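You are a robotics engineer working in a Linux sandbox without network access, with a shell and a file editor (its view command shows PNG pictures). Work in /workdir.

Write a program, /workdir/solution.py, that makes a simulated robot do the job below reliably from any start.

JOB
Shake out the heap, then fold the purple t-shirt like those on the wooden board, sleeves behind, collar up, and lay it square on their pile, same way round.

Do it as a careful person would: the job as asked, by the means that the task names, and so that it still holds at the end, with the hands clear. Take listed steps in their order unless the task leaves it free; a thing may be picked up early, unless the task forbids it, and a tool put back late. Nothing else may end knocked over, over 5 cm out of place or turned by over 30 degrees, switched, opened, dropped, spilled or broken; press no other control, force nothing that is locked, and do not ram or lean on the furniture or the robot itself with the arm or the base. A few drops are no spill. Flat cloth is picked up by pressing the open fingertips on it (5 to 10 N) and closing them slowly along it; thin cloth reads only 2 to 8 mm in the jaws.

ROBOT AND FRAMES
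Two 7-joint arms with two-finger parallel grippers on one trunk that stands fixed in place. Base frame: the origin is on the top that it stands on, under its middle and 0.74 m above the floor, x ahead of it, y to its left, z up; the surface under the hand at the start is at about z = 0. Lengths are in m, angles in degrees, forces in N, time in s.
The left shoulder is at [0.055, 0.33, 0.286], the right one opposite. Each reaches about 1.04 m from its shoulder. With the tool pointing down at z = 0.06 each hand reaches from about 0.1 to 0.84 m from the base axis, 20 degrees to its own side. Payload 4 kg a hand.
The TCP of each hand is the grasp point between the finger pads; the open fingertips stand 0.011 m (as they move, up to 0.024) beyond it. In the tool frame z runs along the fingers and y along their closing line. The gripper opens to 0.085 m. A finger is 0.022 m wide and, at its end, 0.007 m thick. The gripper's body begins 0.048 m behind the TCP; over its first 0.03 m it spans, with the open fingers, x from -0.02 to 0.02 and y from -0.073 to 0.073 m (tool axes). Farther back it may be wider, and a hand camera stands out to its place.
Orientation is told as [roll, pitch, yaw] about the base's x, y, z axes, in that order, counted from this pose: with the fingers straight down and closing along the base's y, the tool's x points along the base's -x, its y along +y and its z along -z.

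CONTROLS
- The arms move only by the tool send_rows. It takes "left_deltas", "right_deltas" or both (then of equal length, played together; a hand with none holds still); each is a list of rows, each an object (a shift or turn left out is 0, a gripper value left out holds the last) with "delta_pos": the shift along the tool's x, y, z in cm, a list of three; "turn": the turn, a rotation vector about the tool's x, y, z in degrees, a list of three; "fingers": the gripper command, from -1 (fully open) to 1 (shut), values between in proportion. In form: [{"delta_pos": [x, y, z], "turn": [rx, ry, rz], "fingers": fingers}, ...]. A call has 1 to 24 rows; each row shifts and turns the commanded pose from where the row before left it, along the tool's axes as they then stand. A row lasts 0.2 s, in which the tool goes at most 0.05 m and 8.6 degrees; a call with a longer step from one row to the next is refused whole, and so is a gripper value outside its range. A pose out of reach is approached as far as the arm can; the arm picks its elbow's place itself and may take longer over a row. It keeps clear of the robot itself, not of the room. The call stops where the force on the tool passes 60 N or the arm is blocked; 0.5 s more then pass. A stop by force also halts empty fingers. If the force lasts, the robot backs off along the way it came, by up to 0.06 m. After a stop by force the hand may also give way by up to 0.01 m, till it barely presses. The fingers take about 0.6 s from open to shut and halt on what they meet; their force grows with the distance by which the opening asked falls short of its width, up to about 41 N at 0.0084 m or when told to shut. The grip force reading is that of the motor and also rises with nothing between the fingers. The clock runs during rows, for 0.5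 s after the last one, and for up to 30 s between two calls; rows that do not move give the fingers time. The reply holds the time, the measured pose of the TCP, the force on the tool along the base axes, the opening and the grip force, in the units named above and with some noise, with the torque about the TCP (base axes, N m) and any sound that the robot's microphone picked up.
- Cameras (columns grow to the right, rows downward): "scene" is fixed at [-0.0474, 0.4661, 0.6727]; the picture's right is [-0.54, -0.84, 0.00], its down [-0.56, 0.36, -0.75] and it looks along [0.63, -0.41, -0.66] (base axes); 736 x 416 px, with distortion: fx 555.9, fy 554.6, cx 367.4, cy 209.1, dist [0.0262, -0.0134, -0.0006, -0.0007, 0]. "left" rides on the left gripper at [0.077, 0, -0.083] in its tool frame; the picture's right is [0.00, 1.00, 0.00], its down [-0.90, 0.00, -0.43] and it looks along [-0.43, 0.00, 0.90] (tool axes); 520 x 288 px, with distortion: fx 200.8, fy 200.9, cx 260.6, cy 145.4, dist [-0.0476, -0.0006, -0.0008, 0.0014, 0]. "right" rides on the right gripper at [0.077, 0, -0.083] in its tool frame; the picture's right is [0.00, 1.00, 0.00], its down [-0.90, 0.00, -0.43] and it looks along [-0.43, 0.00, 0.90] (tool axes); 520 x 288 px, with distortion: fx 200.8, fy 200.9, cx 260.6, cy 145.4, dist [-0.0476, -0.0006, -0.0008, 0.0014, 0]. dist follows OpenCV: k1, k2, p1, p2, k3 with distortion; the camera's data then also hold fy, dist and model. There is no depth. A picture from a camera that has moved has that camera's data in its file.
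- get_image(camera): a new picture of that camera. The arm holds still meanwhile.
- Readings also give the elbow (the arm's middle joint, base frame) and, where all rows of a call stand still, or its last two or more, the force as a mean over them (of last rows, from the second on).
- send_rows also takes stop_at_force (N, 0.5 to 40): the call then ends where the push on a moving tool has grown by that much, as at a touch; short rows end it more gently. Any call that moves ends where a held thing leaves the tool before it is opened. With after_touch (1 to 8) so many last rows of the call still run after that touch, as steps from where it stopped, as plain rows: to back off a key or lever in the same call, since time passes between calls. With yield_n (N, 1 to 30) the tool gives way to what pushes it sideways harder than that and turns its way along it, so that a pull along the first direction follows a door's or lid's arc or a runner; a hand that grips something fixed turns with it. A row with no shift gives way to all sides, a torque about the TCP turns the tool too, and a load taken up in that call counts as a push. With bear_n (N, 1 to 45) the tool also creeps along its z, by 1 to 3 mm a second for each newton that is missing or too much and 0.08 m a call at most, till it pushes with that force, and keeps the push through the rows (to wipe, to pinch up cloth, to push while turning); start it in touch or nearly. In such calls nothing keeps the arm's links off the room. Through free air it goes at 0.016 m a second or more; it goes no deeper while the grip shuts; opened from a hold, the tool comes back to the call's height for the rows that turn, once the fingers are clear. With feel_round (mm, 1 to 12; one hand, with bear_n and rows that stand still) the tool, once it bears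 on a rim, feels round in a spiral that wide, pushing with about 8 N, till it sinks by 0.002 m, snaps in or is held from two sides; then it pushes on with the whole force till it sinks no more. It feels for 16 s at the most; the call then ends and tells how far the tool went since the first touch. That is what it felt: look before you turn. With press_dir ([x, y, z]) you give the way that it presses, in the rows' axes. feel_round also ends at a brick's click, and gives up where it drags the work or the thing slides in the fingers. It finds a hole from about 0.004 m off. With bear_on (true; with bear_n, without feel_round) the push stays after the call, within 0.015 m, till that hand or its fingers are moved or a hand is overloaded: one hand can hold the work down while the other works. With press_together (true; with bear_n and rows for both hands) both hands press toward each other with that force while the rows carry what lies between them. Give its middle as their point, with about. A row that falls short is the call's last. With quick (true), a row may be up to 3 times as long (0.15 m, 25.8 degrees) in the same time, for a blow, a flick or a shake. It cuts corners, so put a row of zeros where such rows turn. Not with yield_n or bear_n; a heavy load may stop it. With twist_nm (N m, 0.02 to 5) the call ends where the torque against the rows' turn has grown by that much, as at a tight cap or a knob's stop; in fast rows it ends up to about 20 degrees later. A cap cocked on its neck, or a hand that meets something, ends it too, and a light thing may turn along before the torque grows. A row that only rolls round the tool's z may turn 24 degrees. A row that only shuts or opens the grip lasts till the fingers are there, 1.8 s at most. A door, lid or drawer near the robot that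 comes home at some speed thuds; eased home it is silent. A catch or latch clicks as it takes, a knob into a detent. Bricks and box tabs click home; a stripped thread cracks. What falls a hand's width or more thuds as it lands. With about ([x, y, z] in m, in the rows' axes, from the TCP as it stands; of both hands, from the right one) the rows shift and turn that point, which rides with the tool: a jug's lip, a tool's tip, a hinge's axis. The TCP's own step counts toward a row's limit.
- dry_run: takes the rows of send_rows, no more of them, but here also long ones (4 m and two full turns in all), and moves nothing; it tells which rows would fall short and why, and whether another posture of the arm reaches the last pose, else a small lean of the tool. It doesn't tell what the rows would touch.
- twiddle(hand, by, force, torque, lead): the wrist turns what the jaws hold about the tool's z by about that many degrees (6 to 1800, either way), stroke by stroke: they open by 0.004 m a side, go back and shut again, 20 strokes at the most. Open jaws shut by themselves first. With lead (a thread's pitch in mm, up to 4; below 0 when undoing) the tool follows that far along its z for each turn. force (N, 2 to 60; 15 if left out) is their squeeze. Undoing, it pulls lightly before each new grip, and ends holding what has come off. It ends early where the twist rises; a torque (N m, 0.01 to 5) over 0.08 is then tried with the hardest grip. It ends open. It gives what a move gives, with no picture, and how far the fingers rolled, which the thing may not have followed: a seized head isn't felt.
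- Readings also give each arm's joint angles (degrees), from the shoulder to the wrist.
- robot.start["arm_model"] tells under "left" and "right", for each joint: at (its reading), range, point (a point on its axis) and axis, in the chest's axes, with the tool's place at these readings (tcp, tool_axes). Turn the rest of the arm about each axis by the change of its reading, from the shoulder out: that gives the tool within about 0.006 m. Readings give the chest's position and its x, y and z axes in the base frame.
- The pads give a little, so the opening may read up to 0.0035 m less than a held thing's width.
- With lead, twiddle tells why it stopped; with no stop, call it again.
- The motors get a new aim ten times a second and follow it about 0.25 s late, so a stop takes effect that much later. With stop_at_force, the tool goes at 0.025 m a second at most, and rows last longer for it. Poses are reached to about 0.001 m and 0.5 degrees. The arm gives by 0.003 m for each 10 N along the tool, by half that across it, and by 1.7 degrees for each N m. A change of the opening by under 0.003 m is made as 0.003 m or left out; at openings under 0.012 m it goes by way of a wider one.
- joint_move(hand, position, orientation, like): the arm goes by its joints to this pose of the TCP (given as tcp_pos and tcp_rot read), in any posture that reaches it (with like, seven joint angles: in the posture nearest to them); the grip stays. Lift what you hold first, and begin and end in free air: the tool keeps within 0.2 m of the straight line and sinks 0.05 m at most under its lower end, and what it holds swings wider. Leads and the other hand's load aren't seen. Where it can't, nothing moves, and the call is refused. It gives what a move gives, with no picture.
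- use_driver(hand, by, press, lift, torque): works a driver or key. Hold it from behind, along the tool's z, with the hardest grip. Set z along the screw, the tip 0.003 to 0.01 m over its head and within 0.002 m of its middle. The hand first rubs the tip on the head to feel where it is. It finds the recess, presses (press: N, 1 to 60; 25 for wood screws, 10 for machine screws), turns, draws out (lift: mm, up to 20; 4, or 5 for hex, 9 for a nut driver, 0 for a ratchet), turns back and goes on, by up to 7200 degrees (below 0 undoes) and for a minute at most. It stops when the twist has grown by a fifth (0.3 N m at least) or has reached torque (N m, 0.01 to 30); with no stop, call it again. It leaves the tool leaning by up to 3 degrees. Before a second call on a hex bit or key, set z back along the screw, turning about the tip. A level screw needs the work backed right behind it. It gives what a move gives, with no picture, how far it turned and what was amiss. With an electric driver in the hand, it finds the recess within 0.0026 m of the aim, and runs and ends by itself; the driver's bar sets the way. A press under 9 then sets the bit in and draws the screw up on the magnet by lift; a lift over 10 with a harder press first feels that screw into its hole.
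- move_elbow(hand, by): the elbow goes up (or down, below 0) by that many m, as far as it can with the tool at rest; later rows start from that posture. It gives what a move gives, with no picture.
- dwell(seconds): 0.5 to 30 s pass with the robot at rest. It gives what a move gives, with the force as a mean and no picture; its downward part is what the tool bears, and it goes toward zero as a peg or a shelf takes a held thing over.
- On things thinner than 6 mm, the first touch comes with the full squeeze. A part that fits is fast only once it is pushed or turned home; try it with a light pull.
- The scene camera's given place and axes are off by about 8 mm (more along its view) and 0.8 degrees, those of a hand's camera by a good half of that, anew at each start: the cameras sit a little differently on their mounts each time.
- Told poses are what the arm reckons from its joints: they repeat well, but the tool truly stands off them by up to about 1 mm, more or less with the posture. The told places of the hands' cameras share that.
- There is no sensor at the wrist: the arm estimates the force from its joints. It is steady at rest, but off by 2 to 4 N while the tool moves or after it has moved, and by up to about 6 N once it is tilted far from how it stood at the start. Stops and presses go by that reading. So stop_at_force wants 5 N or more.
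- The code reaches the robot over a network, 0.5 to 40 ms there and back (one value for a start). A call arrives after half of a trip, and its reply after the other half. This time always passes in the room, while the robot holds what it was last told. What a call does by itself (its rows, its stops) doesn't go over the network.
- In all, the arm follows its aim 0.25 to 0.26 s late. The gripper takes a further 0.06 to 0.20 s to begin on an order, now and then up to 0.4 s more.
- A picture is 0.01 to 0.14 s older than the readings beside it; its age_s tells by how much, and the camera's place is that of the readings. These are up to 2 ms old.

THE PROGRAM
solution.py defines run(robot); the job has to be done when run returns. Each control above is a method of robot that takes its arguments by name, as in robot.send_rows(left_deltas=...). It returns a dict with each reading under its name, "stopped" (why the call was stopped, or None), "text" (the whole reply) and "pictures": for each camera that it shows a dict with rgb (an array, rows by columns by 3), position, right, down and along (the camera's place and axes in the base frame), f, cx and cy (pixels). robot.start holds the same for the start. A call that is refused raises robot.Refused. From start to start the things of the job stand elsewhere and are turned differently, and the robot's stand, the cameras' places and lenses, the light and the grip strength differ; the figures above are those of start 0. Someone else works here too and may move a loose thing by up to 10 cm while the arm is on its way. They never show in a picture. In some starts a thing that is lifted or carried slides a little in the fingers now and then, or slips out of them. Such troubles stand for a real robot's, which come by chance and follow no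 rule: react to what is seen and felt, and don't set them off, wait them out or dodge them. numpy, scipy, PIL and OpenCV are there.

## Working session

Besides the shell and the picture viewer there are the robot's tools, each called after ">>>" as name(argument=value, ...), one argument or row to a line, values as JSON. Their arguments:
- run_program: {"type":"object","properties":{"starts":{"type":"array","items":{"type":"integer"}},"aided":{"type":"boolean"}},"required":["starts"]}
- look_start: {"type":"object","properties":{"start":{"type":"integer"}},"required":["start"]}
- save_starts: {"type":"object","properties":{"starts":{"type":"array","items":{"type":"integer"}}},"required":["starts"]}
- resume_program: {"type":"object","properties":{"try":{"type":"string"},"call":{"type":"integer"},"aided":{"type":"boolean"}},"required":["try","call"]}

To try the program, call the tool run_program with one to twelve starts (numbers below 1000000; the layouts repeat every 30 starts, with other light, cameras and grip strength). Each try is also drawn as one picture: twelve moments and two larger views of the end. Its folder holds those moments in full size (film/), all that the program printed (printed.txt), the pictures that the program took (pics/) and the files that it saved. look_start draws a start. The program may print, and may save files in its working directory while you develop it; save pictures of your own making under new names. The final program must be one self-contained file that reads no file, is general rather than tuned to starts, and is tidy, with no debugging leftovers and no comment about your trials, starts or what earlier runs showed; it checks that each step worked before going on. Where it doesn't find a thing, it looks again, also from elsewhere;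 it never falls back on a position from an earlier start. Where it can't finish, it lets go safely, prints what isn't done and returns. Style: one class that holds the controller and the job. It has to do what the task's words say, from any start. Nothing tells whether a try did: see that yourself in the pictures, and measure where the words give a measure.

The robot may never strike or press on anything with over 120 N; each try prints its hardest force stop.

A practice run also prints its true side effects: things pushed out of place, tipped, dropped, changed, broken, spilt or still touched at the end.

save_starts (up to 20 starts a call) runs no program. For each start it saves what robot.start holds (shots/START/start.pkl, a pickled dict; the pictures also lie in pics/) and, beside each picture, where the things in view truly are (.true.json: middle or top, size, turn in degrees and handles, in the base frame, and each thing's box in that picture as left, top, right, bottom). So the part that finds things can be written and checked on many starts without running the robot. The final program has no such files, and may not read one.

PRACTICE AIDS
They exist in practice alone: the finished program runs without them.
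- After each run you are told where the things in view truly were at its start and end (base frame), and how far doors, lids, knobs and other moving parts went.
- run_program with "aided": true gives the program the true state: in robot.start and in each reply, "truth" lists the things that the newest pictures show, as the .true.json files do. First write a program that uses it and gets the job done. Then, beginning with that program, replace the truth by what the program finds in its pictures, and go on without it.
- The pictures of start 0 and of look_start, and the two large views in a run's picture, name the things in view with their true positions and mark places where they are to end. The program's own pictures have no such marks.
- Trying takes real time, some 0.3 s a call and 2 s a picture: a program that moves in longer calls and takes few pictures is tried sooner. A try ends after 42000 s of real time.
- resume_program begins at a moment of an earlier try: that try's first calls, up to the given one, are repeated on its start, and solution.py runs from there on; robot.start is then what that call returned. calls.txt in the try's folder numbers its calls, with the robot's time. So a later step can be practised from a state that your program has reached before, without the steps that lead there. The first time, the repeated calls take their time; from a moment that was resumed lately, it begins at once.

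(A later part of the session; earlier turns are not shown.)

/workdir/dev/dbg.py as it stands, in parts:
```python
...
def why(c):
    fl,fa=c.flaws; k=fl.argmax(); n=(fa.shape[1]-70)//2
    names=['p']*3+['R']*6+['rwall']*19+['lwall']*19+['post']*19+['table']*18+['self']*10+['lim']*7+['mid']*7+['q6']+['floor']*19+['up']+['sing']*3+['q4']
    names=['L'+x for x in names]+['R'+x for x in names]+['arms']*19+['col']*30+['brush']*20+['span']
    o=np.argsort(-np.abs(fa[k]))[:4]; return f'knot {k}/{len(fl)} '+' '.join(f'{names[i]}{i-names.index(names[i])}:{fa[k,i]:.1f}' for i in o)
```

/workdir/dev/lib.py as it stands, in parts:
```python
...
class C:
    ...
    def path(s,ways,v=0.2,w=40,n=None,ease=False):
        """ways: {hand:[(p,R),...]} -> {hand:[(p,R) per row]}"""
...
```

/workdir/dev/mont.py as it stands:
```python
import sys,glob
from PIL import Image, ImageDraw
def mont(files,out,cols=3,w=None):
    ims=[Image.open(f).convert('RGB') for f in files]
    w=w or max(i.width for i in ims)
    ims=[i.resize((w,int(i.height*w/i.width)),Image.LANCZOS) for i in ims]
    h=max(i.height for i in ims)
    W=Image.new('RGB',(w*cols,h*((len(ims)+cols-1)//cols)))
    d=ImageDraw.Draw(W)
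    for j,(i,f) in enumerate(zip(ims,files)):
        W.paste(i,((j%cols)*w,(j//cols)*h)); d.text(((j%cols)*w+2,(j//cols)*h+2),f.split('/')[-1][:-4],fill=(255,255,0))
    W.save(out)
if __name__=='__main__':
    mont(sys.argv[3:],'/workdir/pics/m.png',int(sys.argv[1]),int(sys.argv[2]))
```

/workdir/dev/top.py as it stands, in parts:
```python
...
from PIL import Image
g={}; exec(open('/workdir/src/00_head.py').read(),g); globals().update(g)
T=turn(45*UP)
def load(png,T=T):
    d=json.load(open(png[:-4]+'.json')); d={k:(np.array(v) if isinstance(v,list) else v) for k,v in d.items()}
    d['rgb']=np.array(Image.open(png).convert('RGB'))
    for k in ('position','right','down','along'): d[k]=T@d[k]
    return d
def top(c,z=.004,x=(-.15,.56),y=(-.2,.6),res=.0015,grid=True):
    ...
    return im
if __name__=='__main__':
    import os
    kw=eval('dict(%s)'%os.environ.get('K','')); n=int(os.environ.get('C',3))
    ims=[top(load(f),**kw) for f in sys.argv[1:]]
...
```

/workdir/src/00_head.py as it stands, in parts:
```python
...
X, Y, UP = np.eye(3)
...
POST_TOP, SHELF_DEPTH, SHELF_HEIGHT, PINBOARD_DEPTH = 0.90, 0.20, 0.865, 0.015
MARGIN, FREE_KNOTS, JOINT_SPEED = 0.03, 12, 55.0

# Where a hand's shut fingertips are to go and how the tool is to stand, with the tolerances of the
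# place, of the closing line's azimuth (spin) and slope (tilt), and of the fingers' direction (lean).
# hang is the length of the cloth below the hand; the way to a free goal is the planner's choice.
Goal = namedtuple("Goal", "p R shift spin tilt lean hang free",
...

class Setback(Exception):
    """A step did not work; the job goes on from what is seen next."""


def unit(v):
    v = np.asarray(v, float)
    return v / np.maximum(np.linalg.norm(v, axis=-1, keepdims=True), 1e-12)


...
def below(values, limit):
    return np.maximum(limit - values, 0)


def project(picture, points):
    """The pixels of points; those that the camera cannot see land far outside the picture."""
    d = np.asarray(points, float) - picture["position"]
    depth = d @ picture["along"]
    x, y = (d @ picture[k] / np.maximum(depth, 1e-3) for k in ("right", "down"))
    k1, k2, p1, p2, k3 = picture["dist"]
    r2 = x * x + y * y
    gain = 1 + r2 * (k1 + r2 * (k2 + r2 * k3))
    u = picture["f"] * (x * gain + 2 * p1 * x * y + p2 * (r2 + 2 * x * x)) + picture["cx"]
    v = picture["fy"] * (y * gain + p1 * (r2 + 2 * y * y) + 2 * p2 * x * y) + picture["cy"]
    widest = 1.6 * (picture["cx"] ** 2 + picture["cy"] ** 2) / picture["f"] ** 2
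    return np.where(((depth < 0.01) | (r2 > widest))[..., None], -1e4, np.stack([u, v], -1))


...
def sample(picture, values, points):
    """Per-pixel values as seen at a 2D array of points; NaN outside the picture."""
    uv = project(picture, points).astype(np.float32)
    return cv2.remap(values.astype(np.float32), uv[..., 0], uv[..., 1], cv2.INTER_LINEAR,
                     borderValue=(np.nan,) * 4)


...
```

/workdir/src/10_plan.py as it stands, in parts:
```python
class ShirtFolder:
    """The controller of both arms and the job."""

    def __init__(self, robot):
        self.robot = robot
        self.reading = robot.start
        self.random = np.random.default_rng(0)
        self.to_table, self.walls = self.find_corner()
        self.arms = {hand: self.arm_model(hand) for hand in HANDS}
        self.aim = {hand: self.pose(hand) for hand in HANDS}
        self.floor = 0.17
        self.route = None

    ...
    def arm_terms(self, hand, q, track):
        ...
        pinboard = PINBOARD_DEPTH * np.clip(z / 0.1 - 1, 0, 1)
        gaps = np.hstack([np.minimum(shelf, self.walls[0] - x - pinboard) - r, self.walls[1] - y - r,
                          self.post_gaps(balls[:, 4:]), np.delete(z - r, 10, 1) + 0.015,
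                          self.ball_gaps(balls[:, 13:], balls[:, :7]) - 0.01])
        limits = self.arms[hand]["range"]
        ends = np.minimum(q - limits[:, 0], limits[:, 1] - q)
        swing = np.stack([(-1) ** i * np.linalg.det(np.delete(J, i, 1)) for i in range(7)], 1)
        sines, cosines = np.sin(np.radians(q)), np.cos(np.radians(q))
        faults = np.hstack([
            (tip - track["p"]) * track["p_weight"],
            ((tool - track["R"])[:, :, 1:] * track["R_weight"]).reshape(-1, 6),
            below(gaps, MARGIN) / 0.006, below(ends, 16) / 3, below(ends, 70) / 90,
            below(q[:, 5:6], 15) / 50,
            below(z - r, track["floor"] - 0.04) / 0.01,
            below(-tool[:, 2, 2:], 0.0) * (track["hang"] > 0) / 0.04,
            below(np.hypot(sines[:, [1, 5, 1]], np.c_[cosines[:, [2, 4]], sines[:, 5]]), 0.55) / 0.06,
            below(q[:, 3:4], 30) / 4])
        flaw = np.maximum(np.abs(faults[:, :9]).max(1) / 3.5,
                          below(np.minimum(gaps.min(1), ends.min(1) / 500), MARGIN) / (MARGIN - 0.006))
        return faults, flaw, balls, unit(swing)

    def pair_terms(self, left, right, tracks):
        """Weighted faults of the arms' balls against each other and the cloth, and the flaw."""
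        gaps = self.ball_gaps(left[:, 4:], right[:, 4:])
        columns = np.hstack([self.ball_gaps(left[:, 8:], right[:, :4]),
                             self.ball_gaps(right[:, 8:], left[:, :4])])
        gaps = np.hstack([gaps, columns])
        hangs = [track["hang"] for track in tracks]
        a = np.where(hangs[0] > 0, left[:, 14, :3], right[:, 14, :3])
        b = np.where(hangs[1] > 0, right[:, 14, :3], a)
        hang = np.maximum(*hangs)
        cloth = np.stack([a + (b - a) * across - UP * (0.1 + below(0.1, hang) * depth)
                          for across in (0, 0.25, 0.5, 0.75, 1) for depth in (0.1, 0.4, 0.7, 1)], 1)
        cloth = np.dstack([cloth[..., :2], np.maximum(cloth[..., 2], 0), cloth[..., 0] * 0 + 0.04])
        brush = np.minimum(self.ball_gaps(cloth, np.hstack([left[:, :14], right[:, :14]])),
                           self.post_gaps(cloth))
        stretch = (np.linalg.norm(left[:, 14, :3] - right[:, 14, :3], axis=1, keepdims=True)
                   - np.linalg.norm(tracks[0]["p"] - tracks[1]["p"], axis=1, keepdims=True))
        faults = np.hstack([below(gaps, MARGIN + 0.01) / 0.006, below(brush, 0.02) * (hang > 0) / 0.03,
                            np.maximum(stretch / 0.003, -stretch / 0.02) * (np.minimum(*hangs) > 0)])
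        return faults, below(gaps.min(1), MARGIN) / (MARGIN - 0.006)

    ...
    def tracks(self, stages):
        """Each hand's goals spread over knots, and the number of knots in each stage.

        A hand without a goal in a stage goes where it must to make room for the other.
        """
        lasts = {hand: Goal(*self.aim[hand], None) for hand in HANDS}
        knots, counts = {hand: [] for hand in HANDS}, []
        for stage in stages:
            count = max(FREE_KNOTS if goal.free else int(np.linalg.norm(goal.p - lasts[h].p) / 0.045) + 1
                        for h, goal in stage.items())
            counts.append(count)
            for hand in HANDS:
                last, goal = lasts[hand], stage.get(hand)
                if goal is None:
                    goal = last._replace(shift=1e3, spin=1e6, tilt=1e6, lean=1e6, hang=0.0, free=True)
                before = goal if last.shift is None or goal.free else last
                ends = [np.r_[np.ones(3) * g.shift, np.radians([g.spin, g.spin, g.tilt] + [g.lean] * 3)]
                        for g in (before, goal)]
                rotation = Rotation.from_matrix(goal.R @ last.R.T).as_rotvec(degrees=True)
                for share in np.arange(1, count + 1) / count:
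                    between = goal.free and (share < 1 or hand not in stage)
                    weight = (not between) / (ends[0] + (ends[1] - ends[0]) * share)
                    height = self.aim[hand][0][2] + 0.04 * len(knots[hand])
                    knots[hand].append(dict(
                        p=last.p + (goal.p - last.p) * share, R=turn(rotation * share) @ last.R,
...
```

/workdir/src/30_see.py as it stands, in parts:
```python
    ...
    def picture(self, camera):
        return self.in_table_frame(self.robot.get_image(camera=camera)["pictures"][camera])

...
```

```bash
cd /workdir; cat dev/e6.py; for s in 0 5 12; do ls runs/010_start$s/pics/*.png | tr '\n' ' ' | sed "s#runs/010_start$s/pics/##g"; echo; done; tail -22 runs/010_start0/log.txt | cut -c1-220
```

```text
def exp(robot):
    c=Dev(robot)
    try: to_ab(c); hem_lay(c)
    except Setback: print(why(c)); raise
000_left.png 000_right.png 000_scene.png 009_right.png 010_scene.png 015_scene.png 020_right.png 021_scene.png 028_scene.png 029_left.png 030_right.png 035_left.png 036_right.png 037_scene.png 045_scene.png 046_left.png 047_right.png 052_left.png 053_right.png 054_scene.png 
000_left.png 000_right.png 000_scene.png 010_right.png 011_scene.png 016_scene.png 021_right.png 022_scene.png 029_scene.png 030_left.png 031_right.png 036_left.png 037_right.png 038_scene.png 047_scene.png 048_left.png 049_right.png 
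000_left.png 000_right.png 000_scene.png 009_right.png 010_scene.png 015_scene.png 020_right.png 021_scene.png 028_scene.png 029_left.png 030_right.png 035_left.png 036_right.png 037_scene.png 047_scene.png 048_left.png 049_right.png 
#27 t70.4 rt809 send l[0.067 0.267 0.441] q[33, -29, -4, 108, -8, 73, 0] Fz1.1 w0.0851 r[0.299 0.05  0.415] q[66, -34, 4, 117, -161, -68, -160] Fz2.5 w0.0851  
#28 pic left own [[0.309, -0.077, 0.002], [0.039, 0.309, 0.002], [0.246, 0.549, 0.011], [0.469, 0.099, 0.022]] neck [0.346 0.248 0.01 ] open 0.41
#29 pic right own [[0.309, -0.077, 0.002], [0.039, 0.309, 0.002], [0.246, 0.549, 0.011], [0.469, 0.099, 0.022]] neck [0.346 0.248 0.01 ] open 0.41
#30 pic scene own [[0.309, -0.077, 0.002], [0.039, 0.309, 0.002], [0.246, 0.549, 0.011], [0.469, 0.099, 0.022]] neck [0.346 0.248 0.01 ] open 0.41
  plan flaw 0.82 cost 396 tries 3 in 1.8s
#31 t76.6 rt820 send l[0.059 0.299 0.038] q[84, 37, 34, 136, -6, 23, 67] Fz0.8 w0.05 r[ 0.3   -0.05   0.032] q[60, 48, -17, 133, -142, -49, -14] Fz5.0 w0.05  
  posture off [-0. -0. -0.  0.  1.  0. -1. -6.  2. -8. -1.  6. -4. -7.]
#32 t84.3 rt922 send l[0.061 0.298 0.028] q[83, 38, 32, 137, -7, 19, 67] Fz14.0 w0.0036 r[ 0.302 -0.049  0.026] q[62, 50, -16, 133, -141, -48, -16] Fz26.0 w0.0044  
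#33 t88.2 rt966 send l[0.192 0.421 0.769] q[116, 21, 107, 43, 15, 91, -10] Fz-1.5 w0.0036 r[0.395 0.058 0.76 ] q[32, -39, -10, 95, -143, -49, -51] Fz-0.7 w0.004  
  posture off [  0.  -1.  -2.  -0.   2.   0.  -1.  -9.  -1.   0.  -0. -10.   5.   8.]
#34 t94.8 rt1024 send l[0.191 0.422 0.769] q[112, 26, 119, 43, 1, 90, -4] Fz-2.5 w0.0036 r[0.395 0.059 0.76 ] q[32, -39, -9, 95, -143, -49, -52] Fz-1.5 w0.004  
#35 pic scene own [[0.401, 0.09, 0.752], [0.196, 0.436, 0.755], [0.183, 0.425, 0.24], [0.446, 0.1, 0.247]] neck [0.312 0.238 0.15 ] open 0.1
#36 pic left own [[0.401, 0.09, 0.752], [0.196, 0.436, 0.755], [0.188, 0.43, 0.238], [0.451, 0.102, 0.246]] neck [0.322 0.243 0.149] open 0.09
#37 pic right own [[0.401, 0.09, 0.752], [0.196, 0.436, 0.755], [0.19, 0.431, 0.238], [0.454, 0.102, 0.245]] neck [0.325 0.245 0.149] open 0.09
#38 t99.6 rt1066 send l[0.032 0.34  0.085] q[85, 46, 71, 129, -35, 56, 12] Fz0.3 w0.0032 r[ 0.218 -0.034  0.078] q[-31, -57, -143, 133, -167, -43, -34] Fz3.0 w0.0032  
  posture off [ 3.  4.  6.  0. -4.  4.  6.  4. -2.  6. -0. -6.  1.  8.]
#39 t101.1 rt1078 send l[0.033 0.34  0.086] q[85, 46, 71, 129, -35, 57, 12] Fz1.2 w0.0304 r[ 0.218 -0.033  0.078] q[-31, -57, -143, 133, -167, -43, -34] Fz3.4 w0.0304  
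  plan flaw 0.60 cost 80 tries 1 in 0.1s
#40 t106.0 rt1094 send l[0.073 0.287 0.441] q[82, -32, 24, 106, 9, 75, -2] Fz0.1 w0.0847 r[0.235 0.03  0.413] q[74, -30, -13, 117, -154, -75, 105] Fz1.8 w0.0851  
#41 pic left own [[0.234, -0.026, 0.063], [0.033, 0.334, 0.052], [0.191, 0.433, 0.001], [0.451, 0.071, 0.011]] neck [0.384 0.29  0.01 ] open 0.44
#42 pic right own [[0.234, -0.026, 0.063], [0.033, 0.334, 0.052], [0.191, 0.433, 0.001], [0.451, 0.071, 0.011]] neck [0.384 0.29  0.01 ] open 0.44
#43 pic scene own [[0.234, -0.026, 0.063], [0.033, 0.334, 0.052], [0.191, 0.433, 0.001], [0.451, 0.071, 0.011]] neck [0.384 0.29  0.01 ] open 0.44
```

```bash
cd /workdir; K="res=.002" C=4 python3 dev/top.py runs/010_start0/pics/{035_left,052_left}.png runs/010_start5/pics/{036_left,048_left}.png runs/010_start12/pics/{035_left,048_left}.png; python3 dev/mont.py 2 520 runs/010_start0/pics/{045_scene,046_left}.png runs/010_start5/pics/{047_scene,049_right}.png
```

```text
(no output)
```

View /workdir/pics/t.png

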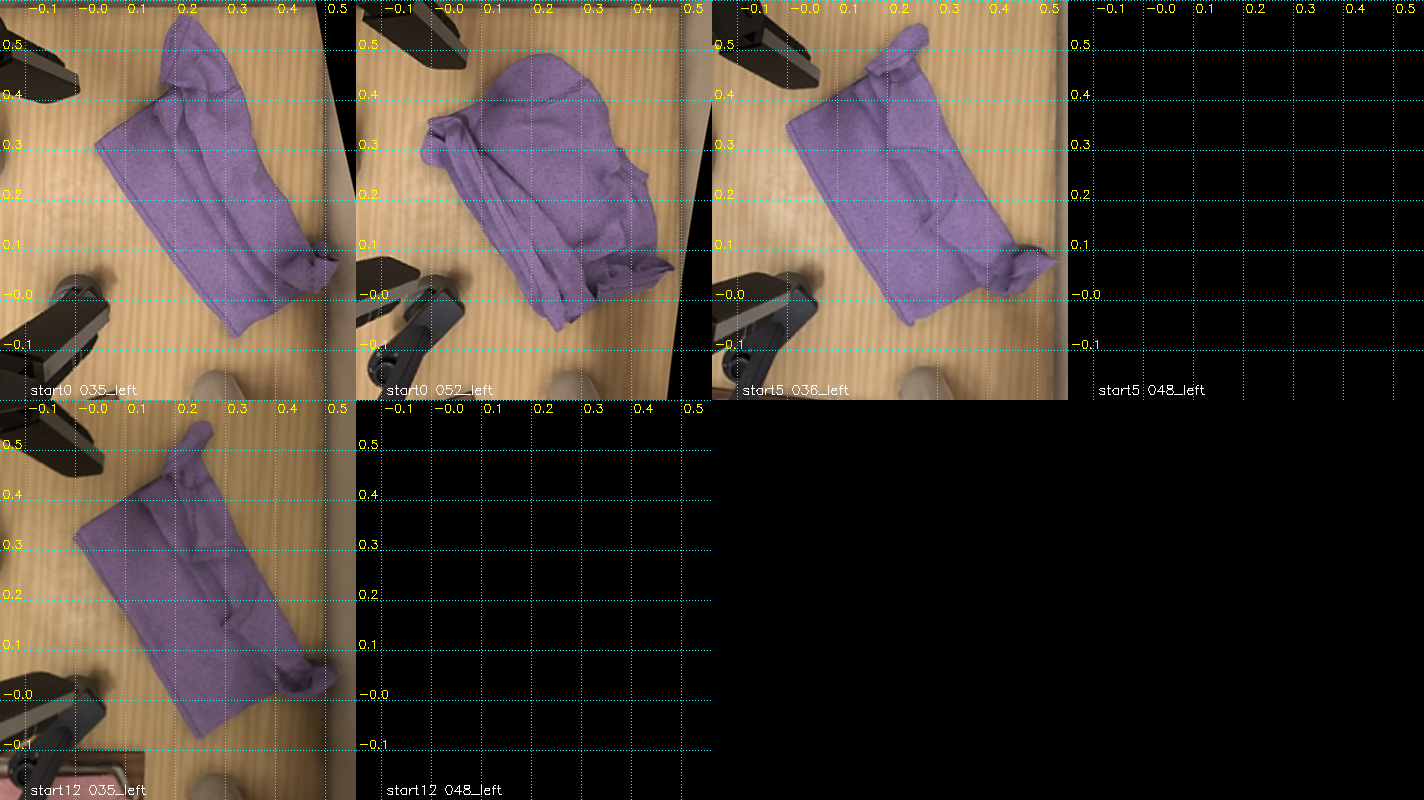

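View /workdir/pics/m.png

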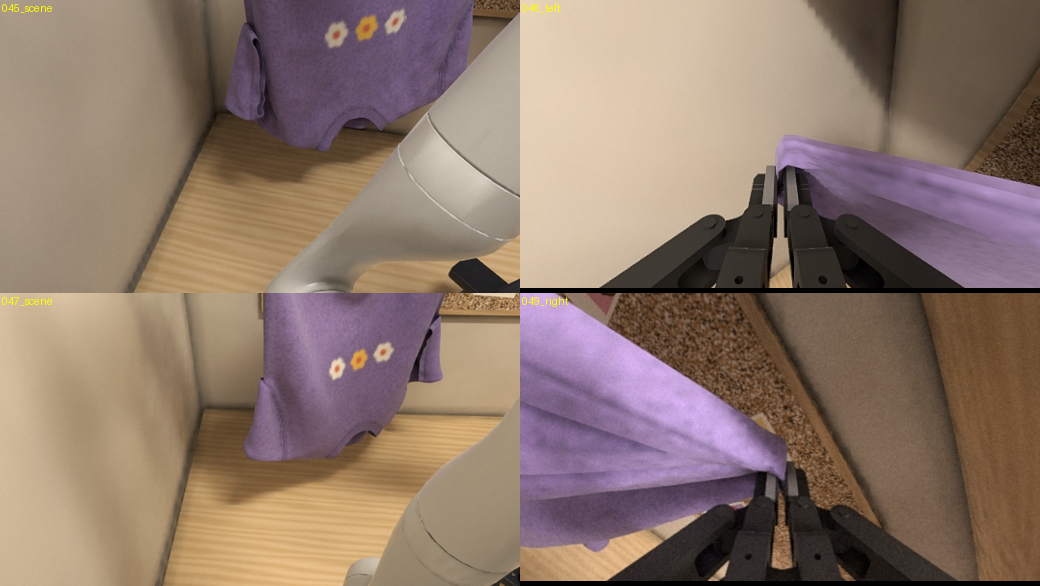

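```bash
cd /workdir
python3 - <<'EOF'
import re
p='/workdir/src/10_plan.py'; s=open(p).read()
old=s[s.index("        faults = np.hstack([\n            (tip - track"):s.index("        flaw = np.maximum(np.abs(faults[:, :9])")]
new='''        faults = np.hstack([
            (tip - track["p"]) * track["p_weight"],
            ((tool - track["R"])[:, :, 1:] * track["R_weight"]).reshape(-1, 6),
            crowding(gaps, 0.07), below(ends, 16) / 3 + below(ends, 40) / 25,
            q[:, [2, 4]] / 75, below(q[:, 5:6], 25) / 30,
            below(z - r, track["floor"] - 0.04) / 0.01,
            below(-tool[:, 2, 2:], 0.0) * (track["hang"] > 0) / 0.04,
            below(np.hypot(sines[:, [1, 5, 1]], np.c_[cosines[:, [2, 4]], sines[:, 5]]), 0.65) / 0.06,
            below(q[:, 3:4], 38) / 4])
'''
s=s.replace(old,new)
s=s.replace("faults = np.hstack([below(gaps, MARGIN + 0.01) / 0.006, below(brush","faults = np.hstack([crowding(gaps - 0.01, 0.11), below(brush")
open(p,'w').write(s)
p='/workdir/src/00_head.py'; s=open(p).read()
s=s.replace('''def project(picture''','''def crowding(gaps, comfort):
    """The fault of gaps: slight below the comfortable width, grave below the margin."""
    return below(gaps, MARGIN) / 0.007 + below(gaps, comfort) / 0.08


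def project(picture''',1)
open(p,'w').write(s)
p='/workdir/dev/dbg.py'; s=open(p).read()
s=s.replace("['lim']*7+['mid']*7+['q6']","['lim']*7+['nat']*2+['q6']")
open(p,'w').write(s)
EOF
cat dev/k1.py; K="res=.001,x=(-.05,.52),y=(-.1,.52)" python3 dev/top.py runs/010_start0/pics/{052_left,053_right}.png; tail -3 runs/010_start0/calls.txt
```

```text
def exp(robot):
    c=Dev(robot); L=layout(robot); pc,pa=pile_of(L); u=toward(pa); v=toward(pa+90)
    X1=c.walls[0]-.07; X0=X1-.33; Yh=min(c.walls[1]-.14,.33)
    print('pile',pc,pa)
    G=lambda p,az,sh=.04,h=.5,t=60:Goal(V(*p),down(az),sh,t,t,t,h)
    for route in _os.environ.get('ROUTE','RL'):
        st=[{'left':Goal(V(X0,Yh,.1),down(90),.001,8,1,20,0,True),'right':Goal(V(X1,Yh,.1),down(90),.001,8,1,20,0,True)},
            {'left':Goal(V(X0,Yh,.0),down(90),.001,8,1,20),'right':Goal(V(X1,Yh,0),down(90),.001,8,1,20)},
            {'left':G((X0,Yh-.1,.3),90,.01),'right':G((X1,Yh-.1,.3),90,.01)}]
        if route=='R':
            W=[((.08,.2,.6),(.38,.08,.6),70),((.12,.12,.85),(.25,-.15,.75),30),((.12,-.03,.98),(.22,-.3,.82),20),((.06,-.15,.98),(.2,-.42,.85),30),((-.1,-.17,.93),(.16,-.35,.82),60)]
        else:
            W=[((.0,.2,.6),(.33,.2,.6),90),((-.12,.13,.8),(.18,.2,.88),100),((-.3,.06,.9),(0,.15,.98),110),((-.42,-.05,.9),(-.14,.08,.98),120),((-.42,-.22,.85),(-.14,-.1,.95),110)]
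        st+=[{'left':G(l,a),'right':G(r,a)} for l,r,a in W]
        def over(y,z,sh,t): return {h:G(pc+u*s*.165+v*y+UP*z,pa+90,sh,max(z,.01),t) for h,s in zip(HANDS,(-1,1))}
        st+=[over(.08,.52,.01,60),over(-.05,.39,.002,50),over(-.14,.29,.002,40),over(.0,.16,.002,30),over(.14,.02,.001,15)]
        try: legs=c.plan(st,HANDS)
        except Setback: print(route,'FAIL',why(c)); continue
        print(route,'ok',why(c))
        if _os.environ.get('V'):
            for l in legs: print(l[-1].round())
41 106.1 s get_image
42 106.1 s get_image
43 106.1 s get_image
```

View /workdir/pics/t.png

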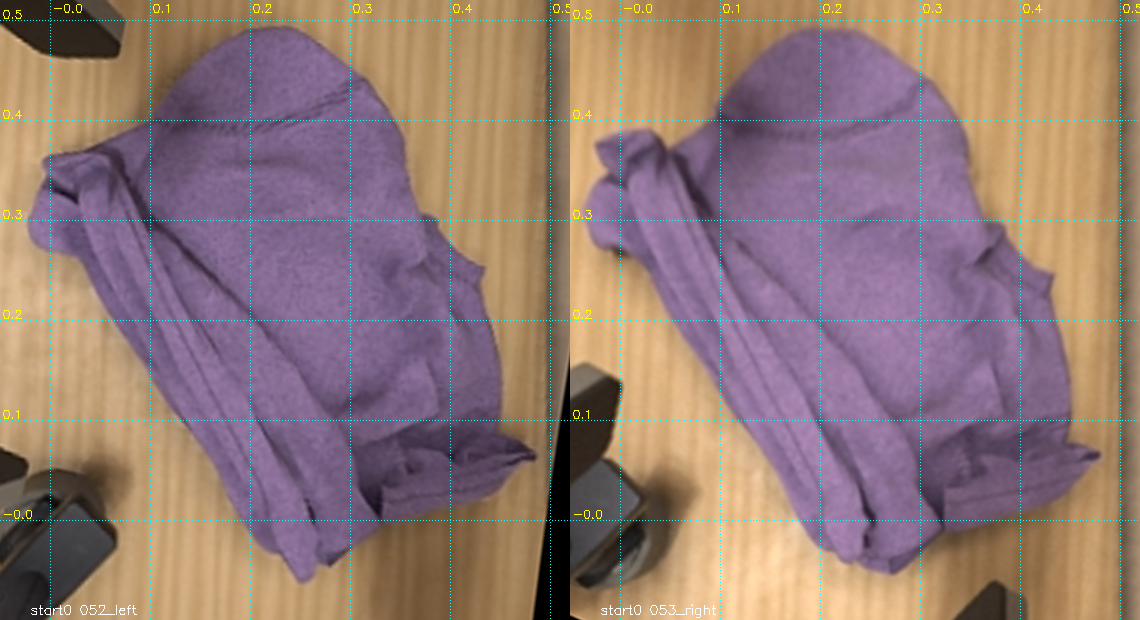

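```bash
cd /workdir; python3 - <<'EOF'
p='/workdir/src/10_plan.py'; s=open(p).read()
s=s.replace('''                before = goal if last.shift is None or goal.free else last
''','''                if goal.hang and goal.R[:, 0] @ last.R[:, 0] < 0:
                    goal = goal._replace(R=goal.R * [-1, -1, 1])
                before = goal if last.shift is None or goal.free else last
''')
s=s.replace('''        A hand without a goal in a stage goes where it must to make room for the other.
''','''        A hand without a goal in a stage goes where it must to make room for the other; a hand that
        holds cloth takes the nearer of the two rolls that give its goal's closing line.
''')
s=s.replace('''        self.arms = {hand''','''        self.arms = {hand''')
open(p,'w').write(s)
p='/workdir/src/00_head.py'; s=open(p).read()
s=s.replace('''MARGIN, FREE_KNOTS, JOINT_SPEED = 0.03, 12, 55.0
''','''MARGIN, FREE_KNOTS, JOINT_SPEED = 0.03, 12, 55.0
CELL = 0.002
# The top edge of a t-shirt: distances from its middle, and heights over the corners of the collar.
TOP_EDGE = np.array([[0, 0.03, 0.055, 0.075, 0.235], [-0.028, -0.025, -0.016, 0, -0.045]])
''')
s=s.replace('''class ShirtFolder:''','''def resampled(line, step):
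    arc = np.r_[0, np.cumsum(np.linalg.norm(np.diff(line, axis=0), axis=1))]
    return np.stack([np.interp(np.arange(0, arc[-1], step), arc, column) for column in line.T], 1)


def left_of(v):
    return np.cross(UP, v)


class ShirtFolder:''') if 'class ShirtFolder:' in s else s+'''def resampled(line, step):
    arc = np.r_[0, np.cumsum(np.linalg.norm(np.diff(line, axis=0), axis=1))]
    return np.stack([np.interp(np.arange(0, arc[-1], step), arc, column) for column in line.T], 1)


def left_of(v):
    return np.cross(UP, v)


'''
s=s.replace('''class Setback(''','''# A thing seen from above: its cells, their places, its outline (anticlockwise, a point each CELL),
# and which points of the outline are in plain sight.
Shape = namedtuple("Shape", "mask places line plain picture")


class Setback(''')
open(p,'w').write(s)
EOF
cat >> src/30_see.py <<'EOF'
    def shape(self, picture, colour=purple, z=0.003, low=(-0.3, -0.2), high=None):
        """The largest patch of a colour, seen as lying at a height between two corners, or None."""
        high = self.walls if high is None else high
        x, y = np.meshgrid(np.arange(low[0], high[0], CELL), np.arange(low[1], high[1], CELL))
        places = np.dstack([x, y, np.full_like(x, z)])
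        coloured = colour(picture)
        share = sample(picture, coloured, places)
        dark = sample(picture, ~coloured & (picture["rgb"].max(2) < 60), places)
        labels, count = ndimage.label(ndimage.gaussian_filter(np.nan_to_num(share), 1) > 0.5)
        sizes = np.bincount(labels.ravel())[1:]
        if count == 0 or sizes.max() * CELL ** 2 < 0.003:
            return None
        mask = ndimage.binary_fill_holes(labels == sizes.argmax() + 1)
        cells = max(cv2.findContours(mask.astype(np.uint8), cv2.RETR_EXTERNAL, cv2.CHAIN_APPROX_NONE)[0],
                    key=len)[::-1, 0]
        line = ndimage.gaussian_filter1d(places[cells[:, 1], cells[:, 0]], 1.5, axis=0, mode="wrap")
        line = resampled(np.vstack([line, line[:1]]), CELL)
        hidden = ndimage.binary_opening(~(dark < 0.5), iterations=3)
        hidden = ndimage.binary_dilation(hidden, iterations=5, border_value=1)
        i, j = np.round((line[:, :2] - low) / CELL).astype(int).T
        return Shape(mask, places, line, ~hidden[j, i], picture)

    @staticmethod
    def bends(shape, reach):
        """At each point of an outline: how far it turns within reach, and the way out of the shape."""
        n = int(reach / CELL)
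        before = unit(shape.line - np.roll(shape.line, n, 0))
        after = unit(np.roll(shape.line, -n, 0) - shape.line)
        angle = np.degrees(np.arctan2(np.cross(before, after)[:, 2], (before * after).sum(1)))
        return angle, -left_of(unit(before + after))

    def find_hem(self, shape):
        """The two square corners of a straight edge as long as the hem, each with its way out."""
        angle, outward = self.bends(shape, 0.04)
        peaks = ndimage.maximum_filter1d(angle, 41, mode="wrap") == angle
        corners = np.flatnonzero(peaks & (angle > 55) & shape.plain)
        for a, b in zip(corners, np.roll(corners, -1)):
            edge = np.roll(shape.line, -a, 0)[:(b - a) % len(angle) + 1]
            along = unit(edge[-1] - edge[0])
            if (0.39 < np.linalg.norm(edge[-1] - edge[0]) < 0.5 and max(angle[[a, b]]) < 120
                    and np.abs((edge - edge[0]) @ left_of(along)).max() < 0.025):
                return [(shape.line[i], outward[i]) for i in (a, b)]
        return None

    @staticmethod
    def find_collar(shape, reach=0.17):
        """The best match of a shirt's top edge in an outline: its error, its middle, the way up."""
        x = np.linspace(0, TOP_EDGE[0, -1], 200)
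        half = resampled(np.c_[x, np.interp(x, *TOP_EDGE)], CELL)[:int(reach / CELL)] @ [1, 1j]
        model = np.r_[half[:0:-1], -half.conj()]
        index = (np.arange(len(shape.line))[:, None] + np.arange(1 - len(half), len(half))) % len(shape.line)
        seen = (shape.line[:, :2] @ [1, 1j])[index]
        across = ((seen - seen.mean(1, keepdims=True)) * (model - model.mean()).conj()).sum(1)
        across /= np.abs(across)
        middle = seen.mean(1) - across * model.mean()
        local = (seen - middle[:, None]) / across[:, None]
        error = np.sqrt(((local.imag - np.interp(np.abs(local.real), *TOP_EDGE)) ** 2).mean(1)
                        + 0.1 * ((local.real - model.real) ** 2).mean(1))
        i = np.where(shape.plain[index].all(1), error, 1).argmin()
        return (error[i], np.array([middle[i].real, middle[i].imag, 0]),
                np.array([-across[i].imag, across[i].real, 0]))

    def find_tip(self, shape, toward_way=None):
        """The end that sticks out most (or farthest one way), and its way out."""
        angle, outward = self.bends(shape, 0.05)
        score = angle / 1000 + (0 if toward_way is None else shape.line @ toward_way)
        i = np.where(shape.plain & (shape.line[:, :2] < self.walls - 0.05).all(1), score, -9).argmax()
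        return shape.line[i], outward[i]

EOF
cat > dev/see.py <<'EOF'
# see.py pngs... : draw outline + features -> pics/t.png
import sys,os; sys.path.insert(0,'/workdir/dev')
from top import *
import glob
src=''.join(open(f).read() for f in sorted(glob.glob('/workdir/src/[0-8]*.py'))); exec(src,g); globals().update(g)
WALLS={0:(.495,.585),7:(.495,.585),11:(.495,.585),18:(.495,.585),1:(.495,.685),6:(.495,.685),12:(.495,.685),5:(.545,.635),10:(.545,.535),15:(.545,.535),14:(.545,.485)}
for k in (2,3,4,13): WALLS[k]=(.545,.435)
for k in (8,9,16,17,19): WALLS[k]=(.495,.485)
def job(f):
    c=ShirtFolder.__new__(ShirtFolder); n=[x for x in f.split('/') if 'start' in x or x.isdigit()][0].split('start')[-1]
    c.walls=np.array(WALLS.get(int(n)%30,(.495,.585))); return c
if __name__=='__main__':
    kw=dict(x=(-.15,.56),y=(-.2,.6),res=.002); kw.update(eval('dict(%s)'%os.environ.get('K',''))); n=int(os.environ.get('C',4)); ims=[]
    for f in sys.argv[1:]:
        c=job(f); p=load(f); im=top(p,**kw); s=c.shape(p)
        px=lambda q:(int((q[0]-kw['x'][0])/kw['res']),int((kw['y'][1]-q[1])/kw['res']))
        txt=f.split('/')[-3][4:].replace('start','s')+' '+f.split('/')[-1][:-4]
        if s:
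            for q,ok in zip(s.line[::3],s.plain[::3]): cv2.circle(im,px(q),0,(0,255,0) if ok else (255,0,0))
            for q,o in c.find_hem(s) or []: cv2.line(im,px(q),px(q+o*.03),(255,0,0),2)
            q,o=c.find_tip(s); cv2.line(im,px(q),px(q+o*.03),(0,0,255),2)
            e,m,u=c.find_collar(s); txt+=' e%.1f'%(e*1000)
            for sg in (1,-1): cv2.polylines(im,[np.array([px(m+sg*x*left_of(u)+y*u) for x,y in TOP_EDGE.T])],False,(255,255,0))
        cv2.putText(im,txt,(30,im.shape[0]-6),0,.45,(255,255,255)); ims.append(im)
    ims+=[ims[0]*0]*(-len(ims)%min(n,len(ims)))
    Image.fromarray(np.vstack([np.hstack(ims[i:i+n]) for i in range(0,len(ims),n)])).save('/workdir/pics/t.png')
EOF
tail -20 src/00_head.py; python3 dev/see.py runs/011_start{12/pics/023_left,3/pics/024_left,5/pics/024_left}.png runs/010_start0/pics/{035_left,052_left}.png runs/010_start5/pics/037_right.png shots/{0,2}/pics/000_right.png
```

```text
    """Per-pixel values as seen at a 2D array of points; NaN outside the picture."""
    uv = project(picture, points).astype(np.float32)
    return cv2.remap(values.astype(np.float32), uv[..., 0], uv[..., 1], cv2.INTER_LINEAR,
                     borderValue=(np.nan,) * 4)


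def purple(picture):
    r, g, b = cv2.split(cv2.GaussianBlur(picture["rgb"].astype(np.float32), (0, 0), 0.8) + 4)
    return (b > 1.13 * g) & (b > 0.93 * r) & (r > 0.98 * g) & (b > 22)


def resampled(line, step):
    arc = np.r_[0, np.cumsum(np.linalg.norm(np.diff(line, axis=0), axis=1))]
    return np.stack([np.interp(np.arange(0, arc[-1], step), arc, column) for column in line.T], 1)


def left_of(v):
    return np.cross(UP, v)
```

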